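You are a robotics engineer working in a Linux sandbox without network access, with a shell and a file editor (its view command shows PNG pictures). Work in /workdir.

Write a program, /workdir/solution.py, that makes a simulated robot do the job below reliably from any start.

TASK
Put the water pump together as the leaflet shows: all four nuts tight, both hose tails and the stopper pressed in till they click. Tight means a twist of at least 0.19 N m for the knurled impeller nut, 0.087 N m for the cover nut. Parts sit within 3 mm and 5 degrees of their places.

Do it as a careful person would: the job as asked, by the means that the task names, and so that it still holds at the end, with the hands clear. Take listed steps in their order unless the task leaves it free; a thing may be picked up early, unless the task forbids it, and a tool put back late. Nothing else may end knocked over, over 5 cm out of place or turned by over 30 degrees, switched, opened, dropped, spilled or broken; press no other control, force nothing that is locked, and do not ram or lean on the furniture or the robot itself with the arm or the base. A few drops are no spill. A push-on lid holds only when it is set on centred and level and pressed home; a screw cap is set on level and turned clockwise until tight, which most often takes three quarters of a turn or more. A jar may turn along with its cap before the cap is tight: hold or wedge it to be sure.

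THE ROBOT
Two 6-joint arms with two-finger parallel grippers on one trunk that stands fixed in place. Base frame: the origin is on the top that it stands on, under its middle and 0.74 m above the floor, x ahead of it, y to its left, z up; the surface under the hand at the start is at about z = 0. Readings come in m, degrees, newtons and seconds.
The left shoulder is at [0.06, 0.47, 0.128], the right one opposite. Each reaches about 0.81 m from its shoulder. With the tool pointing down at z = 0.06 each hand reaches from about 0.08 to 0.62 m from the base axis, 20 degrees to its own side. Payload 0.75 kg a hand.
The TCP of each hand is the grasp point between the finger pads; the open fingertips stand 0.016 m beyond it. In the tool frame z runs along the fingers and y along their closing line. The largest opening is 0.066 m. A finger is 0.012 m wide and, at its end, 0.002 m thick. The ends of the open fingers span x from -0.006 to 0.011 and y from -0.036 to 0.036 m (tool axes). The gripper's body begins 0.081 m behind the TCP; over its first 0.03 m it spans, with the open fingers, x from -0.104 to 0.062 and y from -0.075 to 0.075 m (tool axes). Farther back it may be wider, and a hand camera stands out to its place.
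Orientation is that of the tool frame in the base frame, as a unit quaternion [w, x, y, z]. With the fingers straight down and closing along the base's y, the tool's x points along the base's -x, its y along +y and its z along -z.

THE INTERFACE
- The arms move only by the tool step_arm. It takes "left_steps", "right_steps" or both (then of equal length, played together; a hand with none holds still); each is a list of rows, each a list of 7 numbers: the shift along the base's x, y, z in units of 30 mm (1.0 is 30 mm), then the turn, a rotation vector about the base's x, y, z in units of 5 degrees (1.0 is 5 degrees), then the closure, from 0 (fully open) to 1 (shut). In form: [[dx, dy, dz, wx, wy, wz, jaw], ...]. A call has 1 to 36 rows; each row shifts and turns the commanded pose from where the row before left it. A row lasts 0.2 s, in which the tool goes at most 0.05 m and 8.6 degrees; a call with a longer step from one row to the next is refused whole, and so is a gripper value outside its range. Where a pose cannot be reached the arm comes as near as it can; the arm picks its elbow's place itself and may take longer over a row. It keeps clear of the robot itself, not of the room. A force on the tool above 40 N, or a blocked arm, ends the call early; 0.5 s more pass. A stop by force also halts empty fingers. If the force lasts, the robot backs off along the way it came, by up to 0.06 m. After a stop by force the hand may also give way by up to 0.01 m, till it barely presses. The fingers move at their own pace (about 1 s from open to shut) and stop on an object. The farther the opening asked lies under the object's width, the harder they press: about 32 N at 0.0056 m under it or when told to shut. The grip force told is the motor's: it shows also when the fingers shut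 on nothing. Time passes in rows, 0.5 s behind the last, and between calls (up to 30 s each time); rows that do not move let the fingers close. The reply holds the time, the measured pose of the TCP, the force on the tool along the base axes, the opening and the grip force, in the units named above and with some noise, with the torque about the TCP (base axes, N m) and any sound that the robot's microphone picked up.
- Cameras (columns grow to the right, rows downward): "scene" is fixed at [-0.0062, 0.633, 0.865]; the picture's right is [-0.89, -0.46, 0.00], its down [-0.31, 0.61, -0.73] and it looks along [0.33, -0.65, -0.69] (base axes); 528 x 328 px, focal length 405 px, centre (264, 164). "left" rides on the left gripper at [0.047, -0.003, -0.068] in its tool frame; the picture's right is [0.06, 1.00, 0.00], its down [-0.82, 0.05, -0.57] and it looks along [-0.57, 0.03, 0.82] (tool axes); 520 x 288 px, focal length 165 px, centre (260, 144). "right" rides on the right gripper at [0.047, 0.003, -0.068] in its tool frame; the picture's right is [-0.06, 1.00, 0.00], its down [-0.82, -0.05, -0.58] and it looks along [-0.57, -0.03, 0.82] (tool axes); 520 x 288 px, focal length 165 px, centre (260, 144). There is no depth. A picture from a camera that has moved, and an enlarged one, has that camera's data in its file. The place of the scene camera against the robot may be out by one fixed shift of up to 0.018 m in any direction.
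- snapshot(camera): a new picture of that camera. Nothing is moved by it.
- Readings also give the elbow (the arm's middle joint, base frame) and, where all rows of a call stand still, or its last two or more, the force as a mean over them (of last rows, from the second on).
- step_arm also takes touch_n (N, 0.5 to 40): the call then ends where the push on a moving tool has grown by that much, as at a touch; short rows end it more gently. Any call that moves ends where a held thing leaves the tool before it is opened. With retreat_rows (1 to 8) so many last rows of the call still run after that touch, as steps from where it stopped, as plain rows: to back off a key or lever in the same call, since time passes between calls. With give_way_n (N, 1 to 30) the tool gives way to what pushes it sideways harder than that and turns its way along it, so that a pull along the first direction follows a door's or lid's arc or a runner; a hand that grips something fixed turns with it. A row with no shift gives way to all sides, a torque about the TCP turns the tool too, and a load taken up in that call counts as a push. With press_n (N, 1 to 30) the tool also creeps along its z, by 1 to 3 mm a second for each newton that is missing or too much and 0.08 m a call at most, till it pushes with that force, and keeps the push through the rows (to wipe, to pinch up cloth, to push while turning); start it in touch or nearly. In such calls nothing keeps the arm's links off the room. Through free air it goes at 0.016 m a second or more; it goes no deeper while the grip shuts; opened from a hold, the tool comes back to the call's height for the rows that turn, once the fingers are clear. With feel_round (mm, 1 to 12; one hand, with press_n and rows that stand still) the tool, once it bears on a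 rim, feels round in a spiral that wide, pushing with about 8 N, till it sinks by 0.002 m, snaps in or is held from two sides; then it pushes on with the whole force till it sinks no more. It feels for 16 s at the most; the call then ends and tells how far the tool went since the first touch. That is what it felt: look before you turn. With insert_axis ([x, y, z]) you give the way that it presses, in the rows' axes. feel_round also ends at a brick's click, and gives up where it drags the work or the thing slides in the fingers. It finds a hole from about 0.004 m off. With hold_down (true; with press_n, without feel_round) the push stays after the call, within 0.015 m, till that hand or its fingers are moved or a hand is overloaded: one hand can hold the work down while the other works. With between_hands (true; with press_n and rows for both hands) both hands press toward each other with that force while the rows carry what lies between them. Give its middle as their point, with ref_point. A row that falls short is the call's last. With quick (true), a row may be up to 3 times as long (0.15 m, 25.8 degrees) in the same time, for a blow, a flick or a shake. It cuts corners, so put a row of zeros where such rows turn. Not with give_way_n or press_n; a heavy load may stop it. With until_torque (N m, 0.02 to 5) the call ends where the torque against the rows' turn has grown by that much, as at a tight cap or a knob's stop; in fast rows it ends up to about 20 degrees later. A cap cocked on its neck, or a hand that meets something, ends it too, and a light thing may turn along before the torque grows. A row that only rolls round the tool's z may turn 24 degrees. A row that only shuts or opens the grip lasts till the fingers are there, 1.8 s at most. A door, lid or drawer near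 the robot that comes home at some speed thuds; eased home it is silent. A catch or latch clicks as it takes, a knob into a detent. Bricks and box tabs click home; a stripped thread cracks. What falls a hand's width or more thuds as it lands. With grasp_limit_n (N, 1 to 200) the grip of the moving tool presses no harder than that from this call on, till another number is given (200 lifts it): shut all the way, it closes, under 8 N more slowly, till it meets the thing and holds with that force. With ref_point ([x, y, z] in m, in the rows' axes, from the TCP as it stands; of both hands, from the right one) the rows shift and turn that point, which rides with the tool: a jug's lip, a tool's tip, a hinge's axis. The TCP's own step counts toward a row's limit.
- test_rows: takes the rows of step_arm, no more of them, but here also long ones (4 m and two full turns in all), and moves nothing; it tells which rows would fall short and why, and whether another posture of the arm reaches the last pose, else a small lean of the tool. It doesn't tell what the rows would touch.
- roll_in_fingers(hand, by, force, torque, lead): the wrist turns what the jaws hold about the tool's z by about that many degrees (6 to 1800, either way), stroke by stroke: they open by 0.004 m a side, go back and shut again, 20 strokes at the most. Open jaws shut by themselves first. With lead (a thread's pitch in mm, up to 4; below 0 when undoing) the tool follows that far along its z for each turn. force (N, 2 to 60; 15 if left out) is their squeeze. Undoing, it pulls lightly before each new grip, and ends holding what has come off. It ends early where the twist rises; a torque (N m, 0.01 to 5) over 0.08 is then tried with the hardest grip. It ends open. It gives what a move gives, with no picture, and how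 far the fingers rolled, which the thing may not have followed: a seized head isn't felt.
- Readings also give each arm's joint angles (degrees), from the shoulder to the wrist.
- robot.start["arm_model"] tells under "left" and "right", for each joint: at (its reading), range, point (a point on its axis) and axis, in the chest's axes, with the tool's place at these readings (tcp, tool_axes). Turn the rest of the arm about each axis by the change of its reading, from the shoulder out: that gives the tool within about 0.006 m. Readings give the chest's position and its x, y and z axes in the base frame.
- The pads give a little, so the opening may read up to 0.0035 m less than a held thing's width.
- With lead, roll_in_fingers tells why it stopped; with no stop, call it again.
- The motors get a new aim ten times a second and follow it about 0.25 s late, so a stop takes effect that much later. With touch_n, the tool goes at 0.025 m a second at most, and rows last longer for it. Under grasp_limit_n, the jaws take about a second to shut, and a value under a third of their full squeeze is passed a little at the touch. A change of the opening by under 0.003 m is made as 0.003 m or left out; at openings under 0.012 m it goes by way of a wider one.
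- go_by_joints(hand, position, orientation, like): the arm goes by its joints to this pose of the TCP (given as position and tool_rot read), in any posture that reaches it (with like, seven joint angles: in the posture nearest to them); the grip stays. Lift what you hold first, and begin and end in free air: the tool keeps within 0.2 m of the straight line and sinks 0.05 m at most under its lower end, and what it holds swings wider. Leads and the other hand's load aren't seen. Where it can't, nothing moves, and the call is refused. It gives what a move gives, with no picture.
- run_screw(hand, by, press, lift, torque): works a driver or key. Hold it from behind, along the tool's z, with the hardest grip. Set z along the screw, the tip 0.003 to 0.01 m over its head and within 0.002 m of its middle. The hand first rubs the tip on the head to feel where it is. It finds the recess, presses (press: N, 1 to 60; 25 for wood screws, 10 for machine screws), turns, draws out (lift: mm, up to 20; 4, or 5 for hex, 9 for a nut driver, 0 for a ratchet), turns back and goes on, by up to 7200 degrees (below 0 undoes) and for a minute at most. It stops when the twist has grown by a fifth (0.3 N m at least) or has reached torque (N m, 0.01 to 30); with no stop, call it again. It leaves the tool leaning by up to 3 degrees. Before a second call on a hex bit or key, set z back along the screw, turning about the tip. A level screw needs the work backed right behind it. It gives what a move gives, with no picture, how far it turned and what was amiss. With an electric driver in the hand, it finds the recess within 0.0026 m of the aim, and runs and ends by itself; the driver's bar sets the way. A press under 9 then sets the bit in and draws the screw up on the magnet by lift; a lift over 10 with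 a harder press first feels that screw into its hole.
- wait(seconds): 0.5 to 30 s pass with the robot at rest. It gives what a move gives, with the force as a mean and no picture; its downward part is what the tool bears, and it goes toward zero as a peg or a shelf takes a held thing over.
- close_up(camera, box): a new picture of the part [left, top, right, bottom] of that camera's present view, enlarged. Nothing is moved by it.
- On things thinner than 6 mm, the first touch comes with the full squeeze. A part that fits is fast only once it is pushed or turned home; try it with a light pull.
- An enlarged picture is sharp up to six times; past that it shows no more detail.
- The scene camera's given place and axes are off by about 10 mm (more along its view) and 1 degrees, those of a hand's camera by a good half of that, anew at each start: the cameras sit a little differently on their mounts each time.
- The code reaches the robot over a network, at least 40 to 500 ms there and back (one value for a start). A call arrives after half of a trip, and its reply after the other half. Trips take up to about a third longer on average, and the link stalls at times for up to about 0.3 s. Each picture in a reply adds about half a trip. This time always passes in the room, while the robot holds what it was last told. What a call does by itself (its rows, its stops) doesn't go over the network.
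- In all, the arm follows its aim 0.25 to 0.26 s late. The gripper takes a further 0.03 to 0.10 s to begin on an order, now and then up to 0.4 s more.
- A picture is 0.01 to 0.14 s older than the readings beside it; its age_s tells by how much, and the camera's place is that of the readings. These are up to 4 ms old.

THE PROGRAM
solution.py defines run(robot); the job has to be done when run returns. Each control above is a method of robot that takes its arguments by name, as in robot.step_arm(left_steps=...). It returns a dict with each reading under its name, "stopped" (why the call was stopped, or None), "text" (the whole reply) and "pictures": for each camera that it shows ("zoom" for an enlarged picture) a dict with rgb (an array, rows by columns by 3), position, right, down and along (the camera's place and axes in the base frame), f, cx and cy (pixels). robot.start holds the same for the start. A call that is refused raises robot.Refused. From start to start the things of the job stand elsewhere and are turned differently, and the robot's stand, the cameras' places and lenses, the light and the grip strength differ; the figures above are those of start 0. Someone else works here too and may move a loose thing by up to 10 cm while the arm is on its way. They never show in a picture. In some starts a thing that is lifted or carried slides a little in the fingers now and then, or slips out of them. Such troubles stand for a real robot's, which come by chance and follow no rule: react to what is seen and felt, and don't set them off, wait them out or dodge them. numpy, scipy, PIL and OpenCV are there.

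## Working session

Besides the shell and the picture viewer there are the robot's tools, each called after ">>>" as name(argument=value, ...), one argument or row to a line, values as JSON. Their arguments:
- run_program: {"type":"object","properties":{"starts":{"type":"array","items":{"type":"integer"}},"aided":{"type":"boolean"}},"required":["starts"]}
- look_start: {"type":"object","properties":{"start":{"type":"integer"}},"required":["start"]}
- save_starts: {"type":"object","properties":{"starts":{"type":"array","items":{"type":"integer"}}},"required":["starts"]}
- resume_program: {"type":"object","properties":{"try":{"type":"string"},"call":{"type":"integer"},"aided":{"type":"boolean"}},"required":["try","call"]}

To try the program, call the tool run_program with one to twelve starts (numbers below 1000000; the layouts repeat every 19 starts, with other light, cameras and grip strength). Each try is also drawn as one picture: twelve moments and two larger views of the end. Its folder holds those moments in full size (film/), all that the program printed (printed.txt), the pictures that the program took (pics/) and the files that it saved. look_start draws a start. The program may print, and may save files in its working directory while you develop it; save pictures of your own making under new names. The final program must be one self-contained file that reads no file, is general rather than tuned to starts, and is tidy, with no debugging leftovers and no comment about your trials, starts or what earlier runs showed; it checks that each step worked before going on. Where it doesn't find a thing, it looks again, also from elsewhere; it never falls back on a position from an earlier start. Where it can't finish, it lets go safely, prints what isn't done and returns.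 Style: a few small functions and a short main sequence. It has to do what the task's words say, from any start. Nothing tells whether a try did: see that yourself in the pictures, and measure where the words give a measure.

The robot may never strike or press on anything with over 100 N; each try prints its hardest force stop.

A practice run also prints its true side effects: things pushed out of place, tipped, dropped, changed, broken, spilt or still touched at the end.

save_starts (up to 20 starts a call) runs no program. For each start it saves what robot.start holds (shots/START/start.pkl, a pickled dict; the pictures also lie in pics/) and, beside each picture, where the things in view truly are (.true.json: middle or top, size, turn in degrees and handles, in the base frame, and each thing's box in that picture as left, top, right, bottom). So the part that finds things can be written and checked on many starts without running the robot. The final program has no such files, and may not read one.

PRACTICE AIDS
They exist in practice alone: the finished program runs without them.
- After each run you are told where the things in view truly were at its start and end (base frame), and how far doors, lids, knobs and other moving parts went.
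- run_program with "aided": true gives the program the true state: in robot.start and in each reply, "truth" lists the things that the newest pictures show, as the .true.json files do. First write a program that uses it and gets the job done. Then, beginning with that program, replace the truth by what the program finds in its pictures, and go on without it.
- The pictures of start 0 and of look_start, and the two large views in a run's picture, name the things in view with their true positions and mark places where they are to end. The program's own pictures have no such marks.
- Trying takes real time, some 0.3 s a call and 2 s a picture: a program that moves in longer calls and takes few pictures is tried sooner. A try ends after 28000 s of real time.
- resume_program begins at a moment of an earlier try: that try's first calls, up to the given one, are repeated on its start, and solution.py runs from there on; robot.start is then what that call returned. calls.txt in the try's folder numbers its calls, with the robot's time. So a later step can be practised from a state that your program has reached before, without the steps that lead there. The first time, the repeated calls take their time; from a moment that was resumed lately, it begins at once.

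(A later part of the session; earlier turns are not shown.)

```bash
cd /workdir; cat src/a_geom.py src/b_fit.py src/c_parts.py
```

```text
"""Assembles the water pump as its leaflet shows, with two soft arms and their hand cameras."""
from collections import namedtuple
from contextlib import suppress
from functools import cached_property
from itertools import product
from operator import itemgetter

import cv2
import numpy as np
from numpy.lib.stride_tricks import sliding_window_view
from numpy.linalg import inv, norm
from scipy.optimize import least_squares, linear_sum_assignment
from scipy.spatial.distance import cdist
from scipy.spatial.transform import Rotation

MM = 1e-3
UP = np.array([0.0, 0.0, 1.0])
RNG = np.random.default_rng(0)


class Failed(Exception):
    """A step did not work, and may be tried again."""


class HeldUp(Failed):
    """A force ended a move."""


class GiveUp(Exception):
    """It is of no use, or not safe, to go on."""


# ---------------------------------------------------------------- poses

def pose(at=(0, 0, 0), turn=(0, 0, 0)):
    """4 x 4 pose(s) from a place and a rotation vector in degrees."""
    at, turn = np.broadcast_arrays(np.asarray(at, float), np.asarray(turn, float))
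    T = np.zeros(at.shape[:-1] + (4, 4))
    T[..., :3, :3] = Rotation.from_rotvec(turn.reshape(-1, 3), degrees=True).as_matrix().reshape(at.shape + (3,))
    T[..., :3, 3], T[..., 3, 3] = at, 1
    return T


def spin(degrees):
    return pose(turn=np.multiply.outer(degrees, UP))


def rise(height):
    return pose(np.multiply.outer(height, UP))


def carry(T, points):
    return np.asarray(points, float) @ np.swapaxes(T[..., :3, :3], -1, -2) + (T[:3, 3] if T.ndim == 2 else T[:, None, :3, 3])


def gap(A, B):
    """Shift (mm) and turn (degrees) that lead from pose A to pose B, along the base axes."""
    turn = Rotation.from_matrix(B[..., :3, :3] @ np.swapaxes(A[..., :3, :3], -1, -2)).as_rotvec(degrees=True)
    return np.concatenate([(B - A)[..., :3, 3] / MM, turn], -1)


def nudge(T, step):
    """The inverse of gap: T shifted, and turned about its own origin."""
    step = np.asarray(step, float)
    out = pose(turn=step[..., 3:]) @ T
    out[..., :3, 3] = T[..., :3, 3] + step[..., :3] * MM
    return out


def aligned(T, axis=UP):
    """T turned the shortest way, about its own origin, till its z lies along the axis."""
    normal = np.cross(T[:3, 2], axis)
    return nudge(T, np.r_[0, 0, 0, normal / (norm(normal) + 1e-12) * angle(T[:3, 2], axis)])


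def doubt(shift, height, tilt, turn):
    return np.array([shift, shift, height, tilt, tilt, turn], float)


def angle(a, b):
    return np.degrees(np.arctan2(norm(np.cross(a, b), axis=-1), np.sum(a * np.asarray(b), -1)))


def bearing(v):
    return np.degrees(np.arctan2(v[1], v[0]))


def ray(degrees):
    return np.stack([np.cos(np.radians(degrees)), np.sin(np.radians(degrees)), 0 * np.asarray(degrees)], -1)


# ---------------------------------------------------------------- arm kinematics

UPPER_ARM, FOREARM, HAND = 0.3059, 0.3000, 0.1997
WRIST_TO_TOOL = np.array([[0, 0, 1], [0, 1, 0], [-1, 0, 0.0]])
JOINT_LOW = np.array([-165, -85, 15, -165, 8, -170])
JOINT_HIGH = np.array([165, 78, 160, 165, 122, 170])


def forward(q):
    """Elbow, wrist and tool pose, from the shoulder, for rows of six joint angles."""
    q = np.atleast_2d(q)
    upper = Rotation.from_euler("ZY", q[:, :2], degrees=True)
    fore = Rotation.from_euler("ZY", np.c_[q[:, 0], q[:, 1] + q[:, 2] - 90], degrees=True)
    elbow = upper.apply([0, 0, UPPER_ARM])
    wrist = elbow + fore.apply([FOREARM, 0, 0])
    T = np.tile(np.eye(4), (len(q), 1, 1))
    T[:, :3, :3] = (fore * Rotation.from_euler("XYX", q[:, 3:], degrees=True)).as_matrix() @ WRIST_TO_TOOL
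    T[:, :3, 3] = wrist + HAND * T[:, :3, 2]
    return elbow, wrist, T


def backward(T):
    """Joint angles, elbow up, for tool poses seen from the shoulder; out of reach gives a straight elbow."""
    T = T.reshape(-1, 4, 4)
    wrist = T[:, :3, 3] - HAND * T[:, :3, 2]
    d = norm(wrist, axis=1)
    pan = np.arctan2(wrist[:, 1], wrist[:, 0])
    bend = np.arccos(np.clip((d * d - UPPER_ARM ** 2 - FOREARM ** 2) / (2 * UPPER_ARM * FOREARM), -1, 1))
    lift = np.arccos(wrist[:, 2] / d) - np.arctan2(FOREARM * np.sin(bend), UPPER_ARM + FOREARM * np.cos(bend))
    fore = Rotation.from_euler("ZY", np.c_[pan, lift + bend - np.pi / 2]).as_matrix()
    M = np.swapaxes(fore, 1, 2) @ T[:, :3, :3] @ WRIST_TO_TOOL.T
    return np.degrees(np.c_[pan, lift, bend, np.arctan2(M[:, 1, 0], -M[:, 2, 0]),
                            np.arccos(np.clip(M[:, 0, 0], -1, 1)), np.arctan2(M[:, 0, 1], M[:, 0, 2])])


def joint_room(q):
    """Degrees left to the nearest joint limit."""
    return np.minimum(q - JOINT_LOW, JOINT_HIGH - q).min(-1)


def leaning(heading, lean, roll=0):
    """Tool pointing down, its fingertips swung toward the heading, the camera on the near side if roll is 0."""
    return spin(heading) @ pose(turn=np.multiply.outer(180 - np.asarray(lean), [0, 1, 0])) @ spin(roll)


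# ---------------------------------------------------------------- shapes and their fit to pictures

# A tint is (greenness, warmth). A paint tells how well each tint agrees with it; bare metal mirrors the ground.
TINTS = {"board": (0.17, 0.04), "wood": (0.05, 0.27), "grey": (0, 0.04), "blue": (0, -0.28), "red": (-0.28, 0.5),
         "orange": (0.05, 0.62), "brass": (0.25, 0.52), "yellow": (0.48, 0.68)}
BOARD, WOOD, GREY, BLUE, RED = range(5)
PAINTS = {"metal": (0.6, 0.6, 1, 0.2, 0, 0, 0, 0), "black": (0.2, 0.4, 1, 0.1, 0, 0, 0, 0), "white": (0, 0, 1, 0, 0, 0, 0, 0),
          "blue": (0, 0, 0.3, 1, 0, 0, 0, 0), "red": (0, 0, 0, 0, 1, 0.3, 0, 0), "orange": (0, 0.2, 0, 0, 0.5, 1, 0.6, 0.2),
          "brass": (0.1, 0.4, 0.1, 0, 0, 0.7, 1, 0.8), "yellow": (0, 0, 0, 0, 0, 0.1, 0.7, 1), "any": (0.8,) * 8}
WIDE = (24, 16, 10, 6, 4, 3)     # how far (pixels) the rounds of a fit seek an edge


class Shape:
    """A solid made of turned bodies. A body is (x, y, sides, profile); sides is 0 for a round one.

    A profile runs from below outward, up and inward. Each corner reads "radius height paint" (mm; the paint is
    that of the next face), with a "~" behind it where no clear edge shows."""

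    def __init__(self, *bodies, lines=()):
        faces, self.paint, self.blocks, edges = [], [], [], [self.line(*line) for line in lines]
        for x, y, sides, text in bodies:
            profile = [entry.split() for entry in text.split(",")]
            corner = np.array([entry[:2] for entry in profile], float)
            out = np.diff(corner, axis=0)[:, ::-1] * [1, -1]
            out /= norm(out, axis=1, keepdims=True)
            for i, (r, z) in enumerate(corner):
                if i < len(out):
                    faces.append([x, y, r, z, *corner[i + 1], sides])
                    self.paint.append(profile[i][2])
                    if corner[i + 1, 1] > z + 1:
                        widest = max(r, corner[i + 1, 0]) * (1.1 if sides else 1)
                        self.blocks.append(np.array([x, y, corner[:, 0].min() or -99, widest, z, corner[i + 1, 1]]) * MM)
                if r > 0 and profile[i][-1] != "~":
                    edges.append(self.rim(np.array([x, y, z]), r, sides, out[max(i - 1, 0)], out[min(i, len(out) - 1)]))
                if sides and i < len(out) and out[i, 0] > 0.99:
                    half = 180 / sides
                    for a in np.arange(half, 360, 2 * half):
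                        foot = [x, y, z] + ray(a) * r / np.cos(np.radians(half))
                        edges.append(self.line(foot, foot + (corner[i + 1, 1] - z) * UP, ray(a - half), ray(a + half)))
        self.faces = np.array(faces, float).reshape(-1, 7) * MM
        self.fixed, sides = np.concatenate(edges, 1), max([body[2] for body in bodies], default=0)
        self.rolls = np.arange(0, 360 / sides, 15) if sides else [0]
        self.middle = (self.fixed[0].min(0) + self.fixed[0].max(0)) / 2
        self.radius = norm(self.fixed[0] - self.middle, axis=1).max()

    @staticmethod
    def line(a, b, left=(1, 0, 0), right=(-1, 0, 0)):
        """Samples of a straight edge: place, direction and the normals of the two faces that meet there."""
        a, b = np.array(a, float), np.array(b, float)
        places = np.linspace(a, b, int(norm(b - a) / 1.2) + 3)[1:-1] * MM
        return np.array(np.broadcast_arrays(places, (b - a) / norm(b - a), left, right))

    @staticmethod
    def rim(centre, r, sides, before, after):
        count = 24 * int(np.clip(r / 4, 1 + (r > 4), 5))
        around = (np.arange(count) + 0.5) * 360 / count
        facing = np.round(around / 360 * sides) * 360 / sides if sides else around
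        places = centre + ray(around) * r / np.cos(np.radians(around - facing))[:, None]
        return np.array([places * MM, ray(facing + 90), *[ray(facing) * n[0] + UP * n[1] for n in (before, after)]])

    def edges(self, eye):
        """Samples of the sharp edges, and of the outlines of round walls as seen from the eye."""
        f = self.faces
        x, y, r0, z0, r1, z1 = f[(f[:, 5] - f[:, 3] > 2.5 * MM) & (f[:, 6] == 0), :6].T[:, :, None, None]
        slope, along = (r1 - r0) / (z1 - z0), np.linspace(0.1, 0.9, 7)
        half = np.arccos(np.clip((r0 + slope * (eye[2] - z0)) / np.hypot(eye[0] - x, eye[1] - y), -1, 1))
        around = np.arctan2(eye[1] - y, eye[0] - x) + half * np.array([[1], [-1]]) + 0 * along
        c, s, r = np.cos(around), np.sin(around), r0 + along * (r1 - r0)
        rows = [(x + r * c, y + r * s, z0 + along * (z1 - z0)), (slope * c, slope * s, 1), (c, s, -slope), (c, s, -slope)]
        outline = np.array([np.stack(np.broadcast_arrays(*row), -1).reshape(-1, 3) for row in rows])
        return np.concatenate([self.fixed, outline], 1)

    def distance(self, points):
        """A lower bound of each point's distance from the solid; negative inside."""
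        x, y, bore, wide, low, high = np.array(self.blocks).T[:, :, None]
        r, z = np.hypot(points[:, 0] - x, points[:, 1] - y), points[:, 2]
        return np.maximum(np.maximum(r - wide, bore - r), np.maximum(low - z, z - high)).min(0)

    def cast(self, origin, way):
        """For each ray, where (in units of its way) it first meets the solid, and on which face."""
        if not len(self.faces):
            return np.full(len(way), np.inf), np.zeros(len(way), int)
        x, y, r0, z0, r1, z1 = self.faces.T[:6, :, None]
        ox, oy, oz = np.broadcast_to(origin, way.shape).T
        ox, oy, (dx, dy, dz), flat = ox - x, oy - y, way.T, z0 == z1
        with np.errstate(all="ignore"):
            slope = np.where(flat, 0, (r1 - r0) / (z1 - z0))
            r = r0 + slope * (oz - z0)
            a, b = dx * dx + dy * dy - (slope * dz) ** 2, ox * dx + oy * dy - slope * dz * r
            root = np.sqrt(b * b - a * (ox * ox + oy * oy - r * r))
            t = (z0 - oz) / dz
            r = np.hypot(ox + t * dx, oy + t * dy)
            first = np.where(flat & (t > 0) & ((r - r0) * (r - r1) <= 0), t, np.inf)
            for t in ((-b - root) / a, (-b + root) / a):
                z = oz + t * dz
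                first = np.where(~flat & (t > 0) & ((z - z0) * (z - z1) <= 0) & (t < first), t, first)
        return first.min(0), first.argmin(0)


class View:
    """A picture with the pose of its camera. Screens are (shape, pose) of things that may hide others."""

    def __init__(self, picture, T, fingers=()):
        self.rgb, self.f, self.T = picture["rgb"], picture["f"], T
        self.centre = np.array([picture["cx"], picture["cy"]]) - 0.5
        self.size = np.array(self.rgb.shape[1::-1])
        self.tone = cv2.GaussianBlur(np.sqrt(self.rgb.astype(np.float32)) * 16, (0, 0), 0.8)
        self.fingers, self.screens = fingers, []

    @cached_property
    def tints(self):
        """For each pixel, the number of the nearest of the TINTS; board and table give the white balance."""
        r, g, b = np.log(cv2.GaussianBlur(self.rgb, (0, 0), 1).astype(np.float32) + 8).transpose(2, 0, 1)
        hue, known = np.dstack([g - (r + b) / 2, (r - b) / 2]), np.array(list(TINTS.values()), np.float32)
        tints = ((hue[::4, ::4, None] - known) ** 2).sum(3).argmin(2)
        ground = tints <= WOOD
        if ground.mean() > 0.1:
            hue -= np.median((hue[::4, ::4] - known[tints])[ground], 0)
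        return ((hue[:, :, None] - known) ** 2).sum(3).argmin(2)

    def grid(self, step):
        return np.stack(np.meshgrid(*[np.arange(0, n, step) + (step - 1) / 2 for n in self.size]), -1)

    def pixels(self, points):
        seen = carry(inv(self.T), points)
        return self.f * seen[..., :2] / np.maximum(seen[..., 2:], 1e-3) + self.centre

    def rays(self, pixels):
        return np.concatenate([(pixels - self.centre) / self.f, np.ones_like(pixels[..., :1])], -1) @ self.T[:3, :3].T

    def on_plane(self, pixels, height):
        way = self.rays(np.asarray(pixels, float))
        return self.T[:3, 3] + way * (height - self.T[2, 3]) / np.minimum(way[..., 2:], -1e-3)

    def shows(self, points):
        """Which points lie in the picture and behind neither a finger nor a screen."""
        px, eye = self.pixels(points), self.T[:3, 3]
        clear = np.all((px > 3) & (px < self.size - 4), 1)
        for planes in self.fingers:
            start, end = planes[:, :3] @ eye + planes[:, 3], points @ planes[:, :3].T + planes[:, 3]
            t = start / (start - end + 1e-12)
            clear &= np.where(end < start, t, 0).max(1) >= np.where(end >= start, t, 1).min(1).clip(max=1)
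        for shape, T in self.screens:
            local = carry(inv(T), points)
            clear &= shape.cast(local, carry(inv(T), eye) - local)[0] > 1
        return clear

    def outline(self, shape, T):
        """Samples of the shape's edges that show at pose T: their places, their pixels and the normals there."""
        eye = carry(inv(T), self.T[:3, 3])
        place, way, left, right = shape.edges(eye)
        sight = (eye - place) / norm(eye - place, axis=1, keepdims=True)
        keep = np.flatnonzero(np.maximum((left * sight).sum(1), (right * sight).sum(1)) > -0.01)
        lifted = (place + (left + right) * 0.15 * MM)[keep]
        keep = keep[(shape.cast(lifted, eye - lifted)[0] > 1) & self.shows(carry(T, lifted))]
        px = self.pixels(carry(T, place[keep]))
        along = self.pixels(carry(T, place[keep] + way[keep] * 1e-4)) - px
        return place[keep], px, along[:, ::-1] * [-1, 1] / (norm(along, axis=1, keepdims=True) + 1e-12)

    def match(self, shape, T, reach):
        """Looks for the shape's edges near where pose T puts them.

        Gives the model points, the pixels found, the edges' normals in the picture and weights from 0 to 1."""
        place, px, across = self.outline(shape, T)
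        if not len(place):
            return place, px, across, np.zeros(0)
        along, steps = across[:, ::-1] * [1, -1], np.arange(-reach - 2.0, reach + 3)
        line = px[:, None] + across[:, None] * steps[:, None]
        profile = sum(cv2.remap(self.tone, (line + side * along[:, None]).astype(np.float32), None, cv2.INTER_LINEAR,
                                borderMode=cv2.BORDER_REPLICATE) for side in (-1.5, 0, 1.5)) / 3
        slope = norm(profile[:, 2:] - profile[:, :-2], axis=2) / 2
        mid = slope[:, 1:-1]
        peak = (mid >= slope[:, :-2]) & (mid >= slope[:, 2:])
        j = (peak * (np.minimum(mid, 12) + 0.1 * mid) * np.exp(-(steps[2:-2] / reach) ** 2)).argmax(1)
        i = np.arange(len(j))
        a, b, c = slope[i, j], slope[i, j + 1], slope[i, j + 2]
        offset = steps[j + 2] + np.clip(0.5 * (a - c) / np.minimum(a - 2 * b + c, -1e-6), -0.5, 0.5)
        return place, px + across * offset[:, None], across, np.clip((b - 1.5) / 5, 0, 1) * peak[i, j]


def fit(views, shape, T, spread, reaches=(14, 9, 6, 4, 3), prior=None):
    """Moves pose T till the shape's edges lie on those in the pictures; spread (mm, degrees) is its doubt.

    Gives the pose and the share of the visible edges that were found."""
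    prior, stiff = T if prior is None else prior, np.diag(np.asarray(spread, float) ** -2)
    for reach in reaches:
        found = [view.match(shape, T, reach) for view in views]
        for _ in range(2):
            H, g, hits = stiff.copy(), stiff @ gap(T, prior), []
            for view, (place, px, across, weight) in zip(views, found):
                world = carry(T, place)
                seen = carry(inv(view.T), world)
                miss = ((px - view.f * seen[:, :2] / seen[:, 2:] - view.centre) * across).sum(1)
                pull = np.c_[across, -(across * seen[:, :2]).sum(1) / seen[:, 2]] * view.f / seen[:, 2:] @ view.T[:3, :3].T
                J = np.c_[pull * MM, np.radians(np.cross(world - T[:3, 3], pull))]
                w = weight / (1 + (3.5 * miss / reach) ** 2) ** 1.5 / (reach / 2) ** 2
                H, g = H + J.T @ (J * w[:, None]), g + J.T @ (w * miss)
                hits.append(weight * np.exp(-(miss / 1.2) ** 2))
            T = nudge(T, np.linalg.solve(H, g))
    hits = np.concatenate(hits)
    return T, hits.sum() / max(len(hits), 20)


def best_fit(views, shape, T, spread, tries=8, **how):
    """The best of several fits that begin round pose T."""
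    starts = [T] + [nudge(T, RNG.normal(size=6) * spread * 0.7) for _ in range(tries - 1)]
    return max((fit(views, shape, start, spread, prior=T, **how) for start in starts), key=itemgetter(1))


def scan(view, shape, poses, reach):
    """Slides the shape's outline at each pose over the picture, by up to so many pixels.

    Gives the poses, each moved on its level to where it fits best, the best first."""
    size = view.f * shape.radius / norm(carry(poses[0], shape.middle) - view.T[:3, 3])
    scale = min(1, 24 / size)
    small = cv2.resize(view.tone, None, fx=scale, fy=scale, interpolation=cv2.INTER_AREA)
    dx, dy = (cv2.Sobel(small, cv2.CV_32F, *order) / 8 for order in ((1, 0), (0, 1)))
    whole, reach, maps = np.sqrt((dx * dx + dy * dy).sum(2)) + 1e-6, int(reach * scale) + 1, []
    for c, s, _ in ray(np.arange(8) * 22.5):
        part = norm(float(c) * dx + float(s) * dy, axis=2)
        strength = cv2.dilate(np.clip((whole - 2) / 10, 0, 1) * (part / whole) ** 8, np.ones((2, 2)))
        maps.append(np.pad(cv2.GaussianBlur(strength, (0, 0), 0.7), reach))
    windows, results = sliding_window_view(np.array(maps), (2 * reach + 1,) * 2, (1, 2)), []
    for T in poses:
        _, px, across = view.outline(shape, T)
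        step = len(px) // 150 + 1
        x, y = np.clip(np.round((px[::step] + 0.5) * scale), 0, np.array(small.shape[1::-1]) - 1).astype(int).T
        score = windows[np.round(bearing(across[::step].T) / 22.5).astype(int) % 8, y, x].sum(0) / max(len(x), 30)
        middle, shift = carry(T, shape.middle), (np.array(np.unravel_index(score.argmax(), score.shape))[::-1] - reach) / scale
        results.append((score.max(), pose(view.on_plane(view.pixels(middle) + shift, middle[2]) - middle) @ T))
    return [T for _, T in sorted(results, key=lambda result: -result[0])]


def likeness(view, shape, T, blob=None):
    """How well the colours agree with the shape's paints at pose T, and how much of the blob it covers."""
    px = view.pixels(carry(T, shape.fixed[0]))
    low, high = np.clip([px.min(0), px.max(0)], 0, view.size - 1)
    grid = np.stack(np.meshgrid(*np.linspace(low, high, 40).T), -1).reshape(-1, 2)
    depth, face = shape.cast(carry(inv(T), view.T[:3, 3]), view.rays(grid) @ T[:3, :3])
    on = np.flatnonzero(depth < np.inf)
    on = on[view.shows(view.T[:3, 3] + view.rays(grid[on]) * depth[on, None])]
    if len(on) < 100:
        return 0, 0
    (x, y), paint = np.round(grid[on]).astype(int).T, np.array(shape.paint)[face[on]]
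    agreement = np.array([PAINTS[name] for name in shape.paint])[face[on], view.tints[y, x]]
    light = view.tone[y, x].mean(1) / np.median(view.tone[::8, ::8])
    agreement *= np.where(paint == "black", np.clip(3.6 - 3 * light, 0, 1), np.where(paint == "white", np.clip(4 * light - 3, 0, 1), 1))
    return agreement.mean(), blob is None or min(1, blob[y, x].sum() * np.prod(high - low) / 39 ** 2 / blob.sum())

# ---------------------------------------------------------------- the things of the job

STUDS = ray(np.array([0, 120, 240])) * 49
BOARD_TOP, FLANGE_TOP, FULL_OPENING = 0.012, 0.137, 0.066

MOTOR = Shape((0, 0, 0, "0 -12 blue, 58 -12 blue, 58 0 blue, 0 0"),
              (0, 0, 0, "5 0 any ~, 5 34.6 metal, 4 34.6 metal ~, 4 46 metal ~, 3 47 metal, 0 47"),
              *[(x, y, 0, "3 0 metal ~, 3 29 metal ~, 2 30 metal, 0 30") for x, y, _ in STUDS])
MOTOR_BODY = Shape((0, 0, 0, "0 -125 any, 56 -125 any, 56 -12 any, 0 -12"))
MOTOR_FOOT = Shape((0, 0, 4, "0 -125 black, 70 -125 black, 70 -113 black, 0 -113"))
RING = Shape((0, 0, 0, "5.35 0 black, 15 0 black, 15 4.8 black, 13.15 4.8 white, 13.15 9 white, 5.35 9 any, 5.35 0 ~"))
SEAL = Shape((0, 0, 0, "5.3 0 black, 12 0 black, 12 4.5 any, 11 5 any ~, 11 10.8 any ~, 12 10.8 metal, 12 14 metal,"
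                       "5.3 14 black, 5.3 0 ~"))
IMPELLER = Shape((0, 0, 0, "5.15 0 brass, 23.65 0 brass, 28.5 0 brass ~, 28.5 8.5 brass, 23.65 8.5 brass, 11 8.5 brass,"
                           "11 14 brass, 5.15 14 any, 5.15 0 ~"))
KNURLED = Shape((0, 0, 0, "4.15 0 metal, 12.8 0 metal, 12.8 11 metal, 4.15 11 any, 4.15 0 ~"))
GASKET = Shape((0, 0, 0, "35.6 0 red, 58 0 red, 58 3 red, 35.6 3 red, 35.6 0 ~"),
               *[(x, y, 0, "3.5 3.01 any ~, 3.4 3.01") for x, y, _ in STUDS])
COVER = Shape((0, 0, 0, "0 0 blue, 58 0 blue, 58 7.4 blue, 34.4 7.4 blue, 34.4 50 blue, 0 50"),
              *[(0, y, 0, "13.5 50 blue, 13.5 67.8 blue, 9.25 67.8 any, 9.25 52 ~") for y in (17.45, -17.45)],
              (24, 0, 0, "7.05 50 blue, 7.05 67.8 blue, 4.1 67.8 any, 4.1 52 ~"),
              *[(x, y, 0, "3.35 7.41 any ~, 3.25 7.41") for x, y, _ in STUDS])
NUT = Shape((0, 0, 6, "0 0 metal, 5.12 0 metal, 5.12 18.3 metal, 0 18.3"), (0, 0, 0, "3.15 -0.01 any, 3.2 -0.01 ~"),
            (0, 0, 0, "3.2 18.31 any ~, 3.15 18.31"))
STOPPER = Shape((0, 0, 0, "0 0 yellow, 2.85 0 yellow, 4.05 1.5 yellow ~, 4.05 15.9 yellow, 7 15.9 yellow, 7 30 yellow, 0 30"))
STRAINER = Shape((0, 0, 0, "8.8 28 black ~, 8.8 0 metal, 12.5 0 metal, 12.5 28.9 metal, 9 32 metal, 0 32"))
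BLACK_TAIL, ORANGE_TAIL = (
    Shape((0, 0, 0, f"0 0 {p}, 7.9 0 {p}, 9.15 1.5 {p} ~, 9.15 16"), (0, 0, 8, f"0 16 {p}, 12.5 16 {p}, 12.5 26.1 {p}, 0 26.1"),
          (0, 0, 0, f"8.5 26.1 {p}, 7.15 34 {p} ~, 8.5 34 {p}, 7.15 42 {p} ~, 8.5 42 {p}, 7 50 {p}, 4.8 50 any, 0 50"))
    for p in ("black", "orange"))


# A nut's pitch (mm), the grip's height over its seat (mm), the grip to run it down (N) and the twist to read (N m).
Thread = namedtuple("Thread", "pitch height grip twist")


class Thing:
    """A part of the pump. Lengths are in mm, and heights run along its own axis."""
    T = None            # its pose, once that is known
    mounted = False     # whether it is on the pump
    score = 0           # how sure its picture was
    tilts = (0, 90)     # how its axis may stand when it rests
    period = 15         # turned by this angle, it is the same
    two_ended = False   # either end may be up
    reach = 0           # how far from its axis it is gripped
    force = 200         # the hardest grip (N)
    lean = 30           # how far the hand may lean from its axis to put it on
    stretch = 0.7       # up to how far from a shoulder (m) it is easily borne
    landmark = None     # what shows where its base is, if that is hidden
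    bite = 2.5          # sunk this far, it is surely on
    let_go = 0          # the height over its seat at which the fingers open
    top = None          # the height of the face to press on, and the opening for that
    tight_fit = False   # it has to be pressed home
    thread = None       # if it is a nut
    slack = 2.0         # how far over its seat it may seem to stand in the end

    def __init__(self, name, shape, base=None, seat=(0, 0, 0), entry=0, width=0, heights=(), **facts):
        """Its seat is a place on its base; at the entry height over that, it first meets its shaft, stud or socket."""
        self.name, self.shape, self.base, self.seat = name, shape, base, pose(np.multiply(seat, MM))
        self.entry, self.width, self.heights = entry, width * MM, heights
        vars(self).update(facts)
        self.spins = spin(np.arange(0, 360, self.period))

    @property
    def middle(self):
        return carry(self.T, self.shape.middle)

    @property
    def place(self):
        return self.base.T @ self.seat

    @property
    def height(self):
        return gap(self.place, self.T)[2]

    def symmetries(self):
        flip = rise(2 * self.shape.middle[2]) @ pose(turn=[180, 0, 0])
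        return np.concatenate([self.spins, self.spins @ flip]) if self.two_ended else self.spins

    def grips(self, slew=0):
        """Poses of the hand in the part's frame, and a cost for each. A deep grip is best; one by the ends is for need.

        With a slew, the fingers come at the part askew and straighten it as they shut."""
        turns, flips = (range(0, self.period, 15), (0, 180)) if self.reach else (range(0, self.period, 180), [0])
        leans = range(-135, 136, 15) if self.period <= 15 else range(-45, 46, 15)
        turn, lean, height, depth, flip = np.array(list(product(turns, leans, self.heights, (4, 2, 0), flips)), float).T
        place = pose(np.c_[0 * turn, 0 * turn + self.reach, height] * MM, [slew, 0, 0])
        grips = spin(turn) @ place @ leaning(0, lean, flip) @ rise(depth * MM)
        cost = (4 - depth) / 2 + np.abs(height - self.heights[0]) / 3
        if 90 not in self.tilts:
            return grips, cost
        return np.r_[grips, pose(self.shape.middle, [90 + slew / 2, 0, 0]) @ rise(np.array([3, 1.5, 0]) * MM)], np.r_[cost, 2, 3, 4]

    def span(self, grips):
        """The part's width between the fingers in these grips."""
        return np.where(np.abs(grips[..., 2, 1]) > 0.7, 2 * self.shape.middle[2], self.width)


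def pump_parts(motor):
    """The parts in the leaflet's order."""
    cover = Thing("cover", COVER, motor, (0, 0, 3), 27, 62, [60], tilts=[0], period=360, stretch=0.51, top=(67.8, 10))
    return [Thing("ceramic ring", RING, motor, (0, 0, 0), 47, 30, [5.5, 7], top=(9, 14)),
            Thing("shaft seal", SEAL, motor, (0, 0, 9), 38, 24, [7, 9], top=(14, 14), tight_fit=True),
            Thing("impeller", IMPELLER, motor, (0, 0, 23), 24, 57, [5.5, 7], tilts=[0], top=(14, 13)),
            Thing("impeller nut", KNURLED, motor, (0, 0, 37), 10, 26, [6, 8], two_ended=True, bite=0.7, let_go=8,
                  thread=Thread(1.25, 5, 16, 0.31), slack=1.6),
            Thing("gasket", GASKET, motor, (0, 0, 0), 30, 22.4, [1.2], tilts=[0], period=120, reach=46.8, force=15, let_go=25.5,
                  slack=30),
            cover,
            *[Thing(f"cover nut {i + 1}", NUT, motor, stud + 10.4 * UP, 19.6, 11.5, [11, 13], tilts=(90, 0), two_ended=True,
                    landmark=cover, lean=65, let_go=6, thread=Thread(1, 16, 200, 0.18), slack=0.9) for i, stud in enumerate(STUDS)],
            Thing("stopper", STOPPER, cover, (24, 0, 51.9), 15.9, 14, [23, 25], tilts=(90, 180), lean=65, let_go=5,
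                  top=(30, 6), tight_fit=True),
            *[Thing(f"{colour} hose tail", shape, cover, (0, y, 51.8), 16, 26, [21], tilts=(90, 0), lean=65, let_go=5,
                    top=(26.1, 19.5), tight_fit=True)
              for colour, shape, y in (("black", BLACK_TAIL, 17.45), ("orange", ORANGE_TAIL, -17.45))],
            Thing("strainer", STRAINER, cover, (0, 17.45, 77.9), 24, 25, [21, 17], lean=65, top=(32, 8))]


def finger_edges(width):
    """The edges of both fingers that their own camera sees against the table."""
    lines = []
    for side in (-1, 1):
        y = width / MM / 2
        lines += [[(4.9 + 0.207 * d, side * (y + 1.75 + 0.438 * d), -d) for d in (1, 22)],
                  [(-4.9 - 0.355 * d, side * (y - 0.07 + 0.1 * d), -d) for d in (1, 22)],
                  [(x, side * y, 0) for x in (-4.2, 4.2)]]
    return Shape(lines=lines)


def finger_planes(width):
    """Each finger, a little enlarged, as the planes that bound it (inside is negative)."""
    return [np.array([[0, 0, 1, -0.8 * MM], [1, 0, 0.21, -5.7 * MM], [-1, 0, 0.36, -5.7 * MM],
                      [0, -side, -0.1, width / 2 - 0.8 * MM], [0, side, 0.45, -width / 2 - 2.6 * MM]])
            for side in (-1, 1)]


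def hand_points(width):
    """Points on the hand, each with the room (last column) that it needs round it."""
    fingers = [(x * (4.9 + (0.207 if x > 0 else 0.355) * d), side * (width / MM / 2 + y), -d, d / 12)
               for d in (0, 5, 10, 16, 23, 31, 40, 55, 75) for x in (-1, 0, 1) for side in (-1, 1)
               for y in (0.1 * d, 1.75 + 0.44 * d)]
    body = product((-38, 0, 30), (-75, -38, 0, 38, 75), (-97, -130), [10])
    bracket = product((-68, -97), (-25, 25), (-106, -150), [10])
    camera = product([60], (-22, 22), (-79, -105), [10])
    return np.array([*fingers, *body, *bracket, *camera, (0, 0, -180, 45)]) * MM
```

```bash
cd /workdir; cat src/d_arm.py src/e_plan.py
```

```text
# ---------------------------------------------------------------- one arm

SAG = np.array([0, -2.1, -0.4, 0, 0, 0])
FRICTION = np.array([0.08, 1.3, 0.58, 0.1, 0.15, 0.1])
TIP = np.array([2.5, 0, 16, 0, 0, 0])


class Arm:
    """One arm. The hand's frame lies between the fingertips; the trim makes up for what the motors misread."""

    def __init__(self, robot, side):
        self.robot, self.side, start = robot, side, robot.start
        self.shoulder = np.add(start["chest position"], start["arm_model"][side]["point"][1])
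        self.read(start)
        picture = start["pictures"][side]
        self.mount = inv(self.tool) @ self.camera_pose(picture)
        self.focal, self.frame = picture["f"], np.array(picture["rgb"].shape[1::-1])
        self.lens = inv(nudge(np.eye(4), TIP)) @ self.mount
        self.command, self.aim, self.bias, self.way = self.q, self.q, np.zeros(6), np.zeros(6)
        self.trim, self.other, self.jaw, self.adrift, self.clicks = np.zeros(14), None, 0.0, True, 0
        self.held, self.hold, self.source, self.sightings = None, None, None, []

    def read(self, reply):
        self.reply, self.width = reply, reply[self.side + "_width"]
        w, x, y, z = reply[self.side + "_tool_rot"]
        self.tool = pose(reply[self.side + "_position"], Rotation.from_quat([x, y, z, w]).as_rotvec(degrees=True))
        self.q = backward(pose(-self.shoulder) @ self.tool)[0]

    @staticmethod
    def camera_pose(picture):
        axes = np.c_[picture["right"], picture["down"], picture["along"]]
        return pose(picture["position"], Rotation.from_matrix(axes).as_rotvec(degrees=True))

    def frames(self, trim):
        return pose(self.shoulder + trim[11:] * MM), nudge(np.eye(4), TIP + trim[5:11]), np.r_[trim[:5], 0]

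    def hands(self, q, trim=None):
        """True poses of the hand at rows of joint readings."""
        base, tip, offset = self.frames(self.trim if trim is None else trim)
        return base @ forward(q + offset)[2] @ tip

    def joints(self, T):
        """Joint readings at which the hand truly has these poses."""
        base, tip, offset = self.frames(self.trim)
        return backward(inv(base) @ T @ inv(tip)) - offset

    def reach(self, T):
        """Joint readings for one pose; where that is too far off, with the hand leant outward as little as need be."""
        hinge = np.cross(ray(bearing(T[:3, 3] - self.shoulder)), UP)
        q = self.joints(nudge(T, np.outer(np.arange(0, 25, 0.25), np.r_[0, 0, 0, hinge])))
        return q[np.argmax(q[:, 2] > JOINT_LOW[2])]

    @property
    def hand(self):
        return self.hands(self.q)[0]

    @property
    def holding(self):
        return bool(self.held) and abs(self.width - self.held.span(inv(self.hold)) + 0.0015) < 0.004

    def nearest(self, poses):
        return poses[np.abs(self.joints(poses) - self.q).sum(1).argmin()]

    def rows(self, commands):
        """Joint commands as rows, split where a row would be too long."""
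        rows = []
        for q in commands:
            step = gap(*forward([self.command, q])[2])
            only_roll = np.abs(q - self.command)[:5].max() < 1e-6
            count = int(max(norm(step[:3]) / 42, norm(step[3:]) / (22 if only_roll else 7.8))) + 1
            T, self.command = forward(np.linspace(self.command, q, count + 1))[2], q
            rows += [[*row, self.jaw] for row in (gap(T[:-1], T[1:]) / [30, 30, 30, 5, 5, 5]).tolist()]
        return rows

    def jaw_row(self, width):
        self.jaw = float(np.clip(1 - width / FULL_OPENING, 0, 1))
        return [[0.0] * 6 + [self.jaw]]

    def play(self, rows, **options):
        for i in range(0, len(rows), 36):
            self.read(self.robot.step_arm(**{self.side + "_steps": rows[i:i + 36]}, **options))
            self.clicks += "click" in str(self.reply.get("heard"))
            if self.reply["stopped"] or "out of reach" in self.reply["text"]:
                for arm in (self, self.other):
                    arm.read(self.reply)
                    arm.aim, arm.bias, arm.way, arm.adrift = arm.q, np.zeros(6), np.zeros(6), True
                    arm.command = arm.lead(arm.q)
                if any(word in str(self.reply["stopped"]) for word in ("force", "blocked")):
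                    raise HeldUp(f"the {self.side} arm was held up")
                raise Failed(f"the {self.side} hand lost its hold or fell short")

    def anchor(self):
        """Rows only tell steps; this sets the commanded pose itself, so that it is known. Needs free air."""
        T = pose(self.shoulder) @ forward(self.command)[2][0]
        x, y, z, w = Rotation.from_matrix(T[:3, :3]).as_quat().tolist()
        with suppress(self.robot.Refused):
            self.read(self.robot.go_by_joints(hand=self.side, position=T[:3, 3].tolist(), orientation=[w, x, y, z],
                                              like=list(self.reply[self.side + "_joint angles"])))
            self.adrift = False

    def lead(self, q):
        """The command that brings the joints to q against gravity, and against friction the way they move."""
        elbow, wrist, T = forward(q)
        lever = np.hypot(*(0.4 * elbow + 0.6 * wrist + 0.6 * T[:, :3, 3])[0, :2])
        return q + self.bias + SAG * [1, lever, 1, 1, 1, 1] + self.way * FRICTION * [1, lever + 0.3, 1, 1, 1, 1]

    def drive(self, path, settle=False):
        """Leads the joints along the path. Settling takes the push against friction off again, so that they hold still."""
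        commands, turned = [], self.aim
        for q in path:
            moved = np.abs(q - turned) > 0.08
            self.way, turned = np.where(moved, np.sign(q - turned), self.way), np.where(moved, q, turned)
            commands.append(self.lead(q))
        self.aim = path[-1]
        if settle:
            self.way = np.zeros(6)
            commands += [commands[-1]] * 2 + [self.lead(self.aim)] * 2
        self.play(self.rows(commands))

    def line(self, start, end, pace):
        """The joint path that takes the hand straight from one pose to another by at most so many mm a row."""
        step = gap(start, end)
        count = int(max(norm(step[:3]), 3 * norm(step[3:])) / pace) + 1
        path = np.array([self.reach(nudge(start, step * (i + 1) / count)) for i in range(count)])
        if joint_room(path).min() < -3 or np.abs(np.diff([*self.joints(start), *path], axis=0)).max() > 40:
            raise Failed(f"the {self.side} arm does not reach")
        return list(path)

    def glide(self, T, pace=4):
        """Moves the hand straight to pose T; gives what is left of the way."""
        self.drive(self.line(self.hands(self.aim)[0], T, pace))
        return gap(self.hand, T)

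    def rates(self, point):
        """How a point that rides with the hand moves for a degree of each joint."""
        at, *moved = self.hands(self.q + np.r_[[np.zeros(6)], np.eye(6) * 0.1]) @ point
        return gap(at, np.array(moved)) * 10

    def arrive(self, T, point=np.eye(4), within=1.0, depth=1.0):
        """Glides to pose T, till a point that rides with the hand is in its place.

        The joints stick and slip in small moves, so a miss is mended by a new run-up. The shoulder and the pan may
        not move at all; half of their error is left to the other joints."""
        back, weight = gap(T, self.hands(self.aim)[0])[:3], np.array([1, 1, 1, 0.05, 0.05, 0.5])
        back = pose(back / norm(back) * 0.012) @ T
        self.drive(self.line(self.hands(self.aim)[0], T, 3), settle=True)
        for tries in range(24):
            miss, rates = gap(self.hand @ point, T @ point), self.rates(point)
            aside = norm((miss - rates[1] * miss[2] / rates[1, 2])[:2])
            if aside < within + 0.025 * tries and abs(miss[2]) < depth + 0.08 * tries:
                return
            if tries > 7 and norm(miss[:3]) > 7:
                break
            outer = np.linalg.lstsq((rates[2:] * weight).T, miss * weight)[0]
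            self.bias = np.clip(self.bias + (self.aim - self.q + np.r_[0, 0, outer]) / min(2.5 + tries, 6), -1.5, 1.5)
            self.drive(self.line(T, back, 6) + self.line(back, T, 3), settle=True)
        if norm(gap(self.hand @ point, T @ point)[:3]) > 3.5:
            raise Failed(f"the {self.side} hand does not get to its place")

    def sink(self, depth):
        """Lowers the hand by so many mm with the shoulder alone, so that no other joint slips."""
        step = np.eye(6)[1] * depth / -self.rates(np.eye(4))[1, 2]
        self.drive(self.aim + np.outer([0.25, 0.5, 0.75, 1], step))

    def relax(self):
        """Commands the joints to where they are, so that the hand does not push."""
        self.aim, self.bias, self.way = self.q, np.zeros(6), np.zeros(6)
        self.play(self.rows([self.lead(self.q)]))

    def level_rows(self):
        """A row in which the shoulder works the hand back to the height of its aim, from where the work has drawn it."""
        error = np.eye(6)[1] * gap(self.hand, self.hands(self.aim)[0])[2] / self.rates(np.eye(4))[1, 2]
        self.bias = np.clip(self.bias + 0.3 * error, -1.5, 1.5)
        return self.rows([self.lead(self.aim) + np.clip(2.5 * error, -1, 1.5)])

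    def roll_rows(self, degrees):
        """Rows that turn the last joint alone."""
        self.aim = self.aim + np.eye(6)[5] * degrees
        return self.rows([self.command + np.eye(6)[5] * degrees] * 2)

    def open(self, width):
        self.play(self.jaw_row(width))

    def shut(self, force):
        self.play(self.jaw_row(0) * 2, grasp_limit_n=force)

    @property
    def force(self):
        return np.array(self.reply[self.side + "_force"])

    @property
    def twist(self):
        return -np.dot(self.reply[self.side + "_torque"], self.tool[:3, 2])

    def view(self, point, radius):
        """An enlarged picture of the ball round a point of the room."""
        seen = carry(inv(self.hand @ self.lens), point)
        size, depth = self.frame, max(seen[2], 0.02)
        half = size / size[1] * np.clip(self.focal * radius * norm(seen) / depth ** 2, 24, size[1] / 2)
        centre = np.clip(self.focal * seen[:2] / depth + size / 2, half, size - half)
        box = np.clip(np.round([*centre - half, *centre + half]), 0, [*size, *size]).astype(int).tolist()
        picture = self.robot.close_up(camera=self.side, box=box)["pictures"]["zoom"]
        self.q = backward(pose(-self.shoulder) @ self.camera_pose(picture) @ inv(self.mount))[0]
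        view = View(picture, self.hand @ self.lens, [planes @ inv(self.hand) for planes in finger_planes(self.width)])
        view.q = self.q
        return view

    def learn_lens(self):
        """Finds how the camera sits against the fingers, from a wide and a close picture of them."""
        for width, radius, tries in ((0.03, 0.042, 400), (FULL_OPENING, 0.033, 10)):
            self.play(self.jaw_row(width) * 3)
            view = self.view(self.hand[:3, 3], radius)
            view.T, view.fingers = self.lens, []
            T, share = best_fit([view], finger_edges(self.width), np.eye(4), doubt(10, 10, 0.35, 0.35), tries, reaches=WIDE)
            self.lens = inv(T) @ self.lens
        if share < 0.6:
            raise Failed(f"the {self.side} camera does not show its fingers")


# ---------------------------------------------------------------- the bench, and ways through it

TRUNK = Shape((0, 0, 0, "0 0 any, 68 0 any, 68 70 any, 35 70 any, 35 900 any, 0 900"))
ARM_BASE = Shape((0, 0, 0, "0 0 any, 108 0 any, 108 25 any, 75 25 any, 75 220 any, 0 220"))
MOTOR_BOXES = [((0, 0, -0.119), (0.07, 0.07, 0.006)), ((-0.055, 0, -0.06), (0.025, 0.035, 0.03))]


def box_distance(points, T, middle, half):
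    return (np.abs(carry(inv(T), points) - middle) - half).max(1)


class Bench:
    """All that is known of the work place. Boxes are (pose, middle, half size), balls (x, y, z, radius)."""

    def __init__(self, robot):
        self.arms, self.motor = [Arm(robot, side) for side in ("left", "right")], Thing("motor", MOTOR, mounted=True, period=360)
        self.arms[0].other, self.arms[1].other = self.arms[::-1]
        self.things, self.site, self.bumps = pump_parts(self.motor), np.eye(4), 0
        self.board, self.leaflet, self.balls, self.ground = None, None, np.zeros((0, 4)), np.zeros((0, 3))

    def solids(self, skip=()):
        skip = [*skip, *[arm.held for arm in self.arms]]
        body = [] if self.motor.T is None else [(MOTOR_BODY, self.motor.T)]
        return body + [(t.shape, t.T) for t in [self.motor, *self.things] if t.T is not None and t not in skip]

    def clearance(self, points, skip=()):
        """How far points are from all that stands on the table."""
        d, boxes = np.full(len(points), 0.07), [self.leaflet] if self.leaflet else []
        if self.motor.T is not None:
            boxes += [(self.motor.T, *box) for box in MOTOR_BOXES]
        for shape, T in self.solids(skip) + [(TRUNK, np.eye(4))] + [(ARM_BASE, pose(a.shoulder * [1, 1, 0])) for a in self.arms]:
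            near = np.flatnonzero(((points - carry(T, shape.middle)) ** 2).sum(1) < (shape.radius + 0.06) ** 2)
            d[near] = np.minimum(d[near], shape.distance(carry(inv(T), points[near])))
        low = np.flatnonzero(points[:, 2] < 0.08)
        d[low] = np.minimum(d[low], (cdist(points[low], self.balls[:, :3]) - self.balls[:, 3]).min(1, initial=1))
        return np.min([d] + [box_distance(points, *box) for box in boxes], 0)

    def floor(self, points):
        """How far points are from the table and the board."""
        return np.minimum(points[:, 2], box_distance(points, *self.board) if self.board else points[:, 2] - BOARD_TOP)

    def room(self, arm, T, width, skip=(), load=False):
        """The least clearance (m) of hand, forearm and load at each pose of the hand."""
        T, points = T.reshape(-1, 4, 4), hand_points(width)
        if load and arm.held:
            outline = carry(arm.hold, arm.held.shape.fixed[0][::5])
            points = np.r_[points, np.c_[outline, np.zeros(len(outline))]]
        elbow, wrist, _ = forward(arm.joints(T))
        links = arm.shoulder + np.stack([wrist + (elbow - wrist) * u for u in (0, 0.2, 0.4)], 1)
        world = np.concatenate([carry(T, points[:, :3]), links], 1).reshape(-1, 3)
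        d = np.minimum(self.clearance(world, skip), self.floor(world))
        return (d.reshape(len(T), -1) - np.r_[points[:, 3], [0.035] * 3]).min(1)

    def merit(self, arm, T, width, skip=()):
        """Rates poses of the hand by their clearance and joint room; at -inf they are unfit."""
        shape, T = T.shape[:-2], T.reshape(-1, 4, 4)
        slack, room = joint_room(arm.joints(T)), np.zeros(len(T))
        for some in np.array_split(np.flatnonzero(slack > 2), len(T) // 400 + 1):
            if len(some):
                room[some] = self.room(arm, T[some], width, skip) / MM
        return np.where(room > 0.6, -2 / np.maximum(room, 0.1) - 12 / np.maximum(slack, 1), -np.inf).reshape(shape)

    def path(self, arm, corners):
        """The joint path through these corners in steps of a row, or None if it passes too near something."""
        path, pace = [corners[0]], 0.55 if arm.held else 1
        for a, b in zip(corners, corners[1:]):
            step = gap(*arm.hands(np.array([a, b])))
            path += list(np.linspace(a, b, int(max(norm(step[:3]) / 26, np.abs(b - a).max() / 6) / pace) + 2)[1:])
        T = arm.hands(np.array(path))
        room = self.room(arm, T, arm.width, load=True)
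        from_ends = [room[i] + 0.25 * norm(T[:, :3, 3] - T[i, :3, 3], axis=1) for i in (0, -1)]
        return np.array(path[1:]) if np.all(room > np.min(from_ends, 0).clip(max=0.025) - 0.004) else None

    def travel(self, arm, q):
        """Takes the arm to these joint angles, by raised corners where the straight way is not free."""
        routes = [[arm.aim, q]]
        for spread in np.linspace(2, 18, 300):
            swing = RNG.normal(size=(2, 6)) * [1, 0, 1, 0, 1, 0] * spread - RNG.uniform(0, 2.5, (2, 1)) * spread * np.eye(6)[1]
            routes.append([arm.aim, *np.clip([arm.aim, q] + swing, JOINT_LOW, JOINT_HIGH), q])
        path = next((path for route in routes if (path := self.path(arm, route)) is not None), None)
        if path is None:
            raise Failed(f"there is no free way for the {arm.side} arm")
        arm.bias = np.zeros(6)
        try:
            arm.drive(path)
        except HeldUp as trouble:
            self.bumps += 1
            raise (Failed if self.bumps < 6 else GiveUp)(trouble)
        if arm.adrift or np.any(np.abs(arm.aim - arm.q) > [0.6, 1.5, 1.5, 0.6, 0.8, 0.6]):
            arm.anchor()

    def park(self, arm):
        self.travel(arm, np.array([np.copysign(12, arm.shoulder[1]), -22, 92, 0, 95, 0]))

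    def go(self, arm, T):
        """Takes this hand to pose T, and the other one out of its way."""
        if arm.other.q[0] * np.sign(arm.other.shoulder[1]) < 8:
            self.park(arm.other)
        self.travel(arm, arm.reach(T))
```

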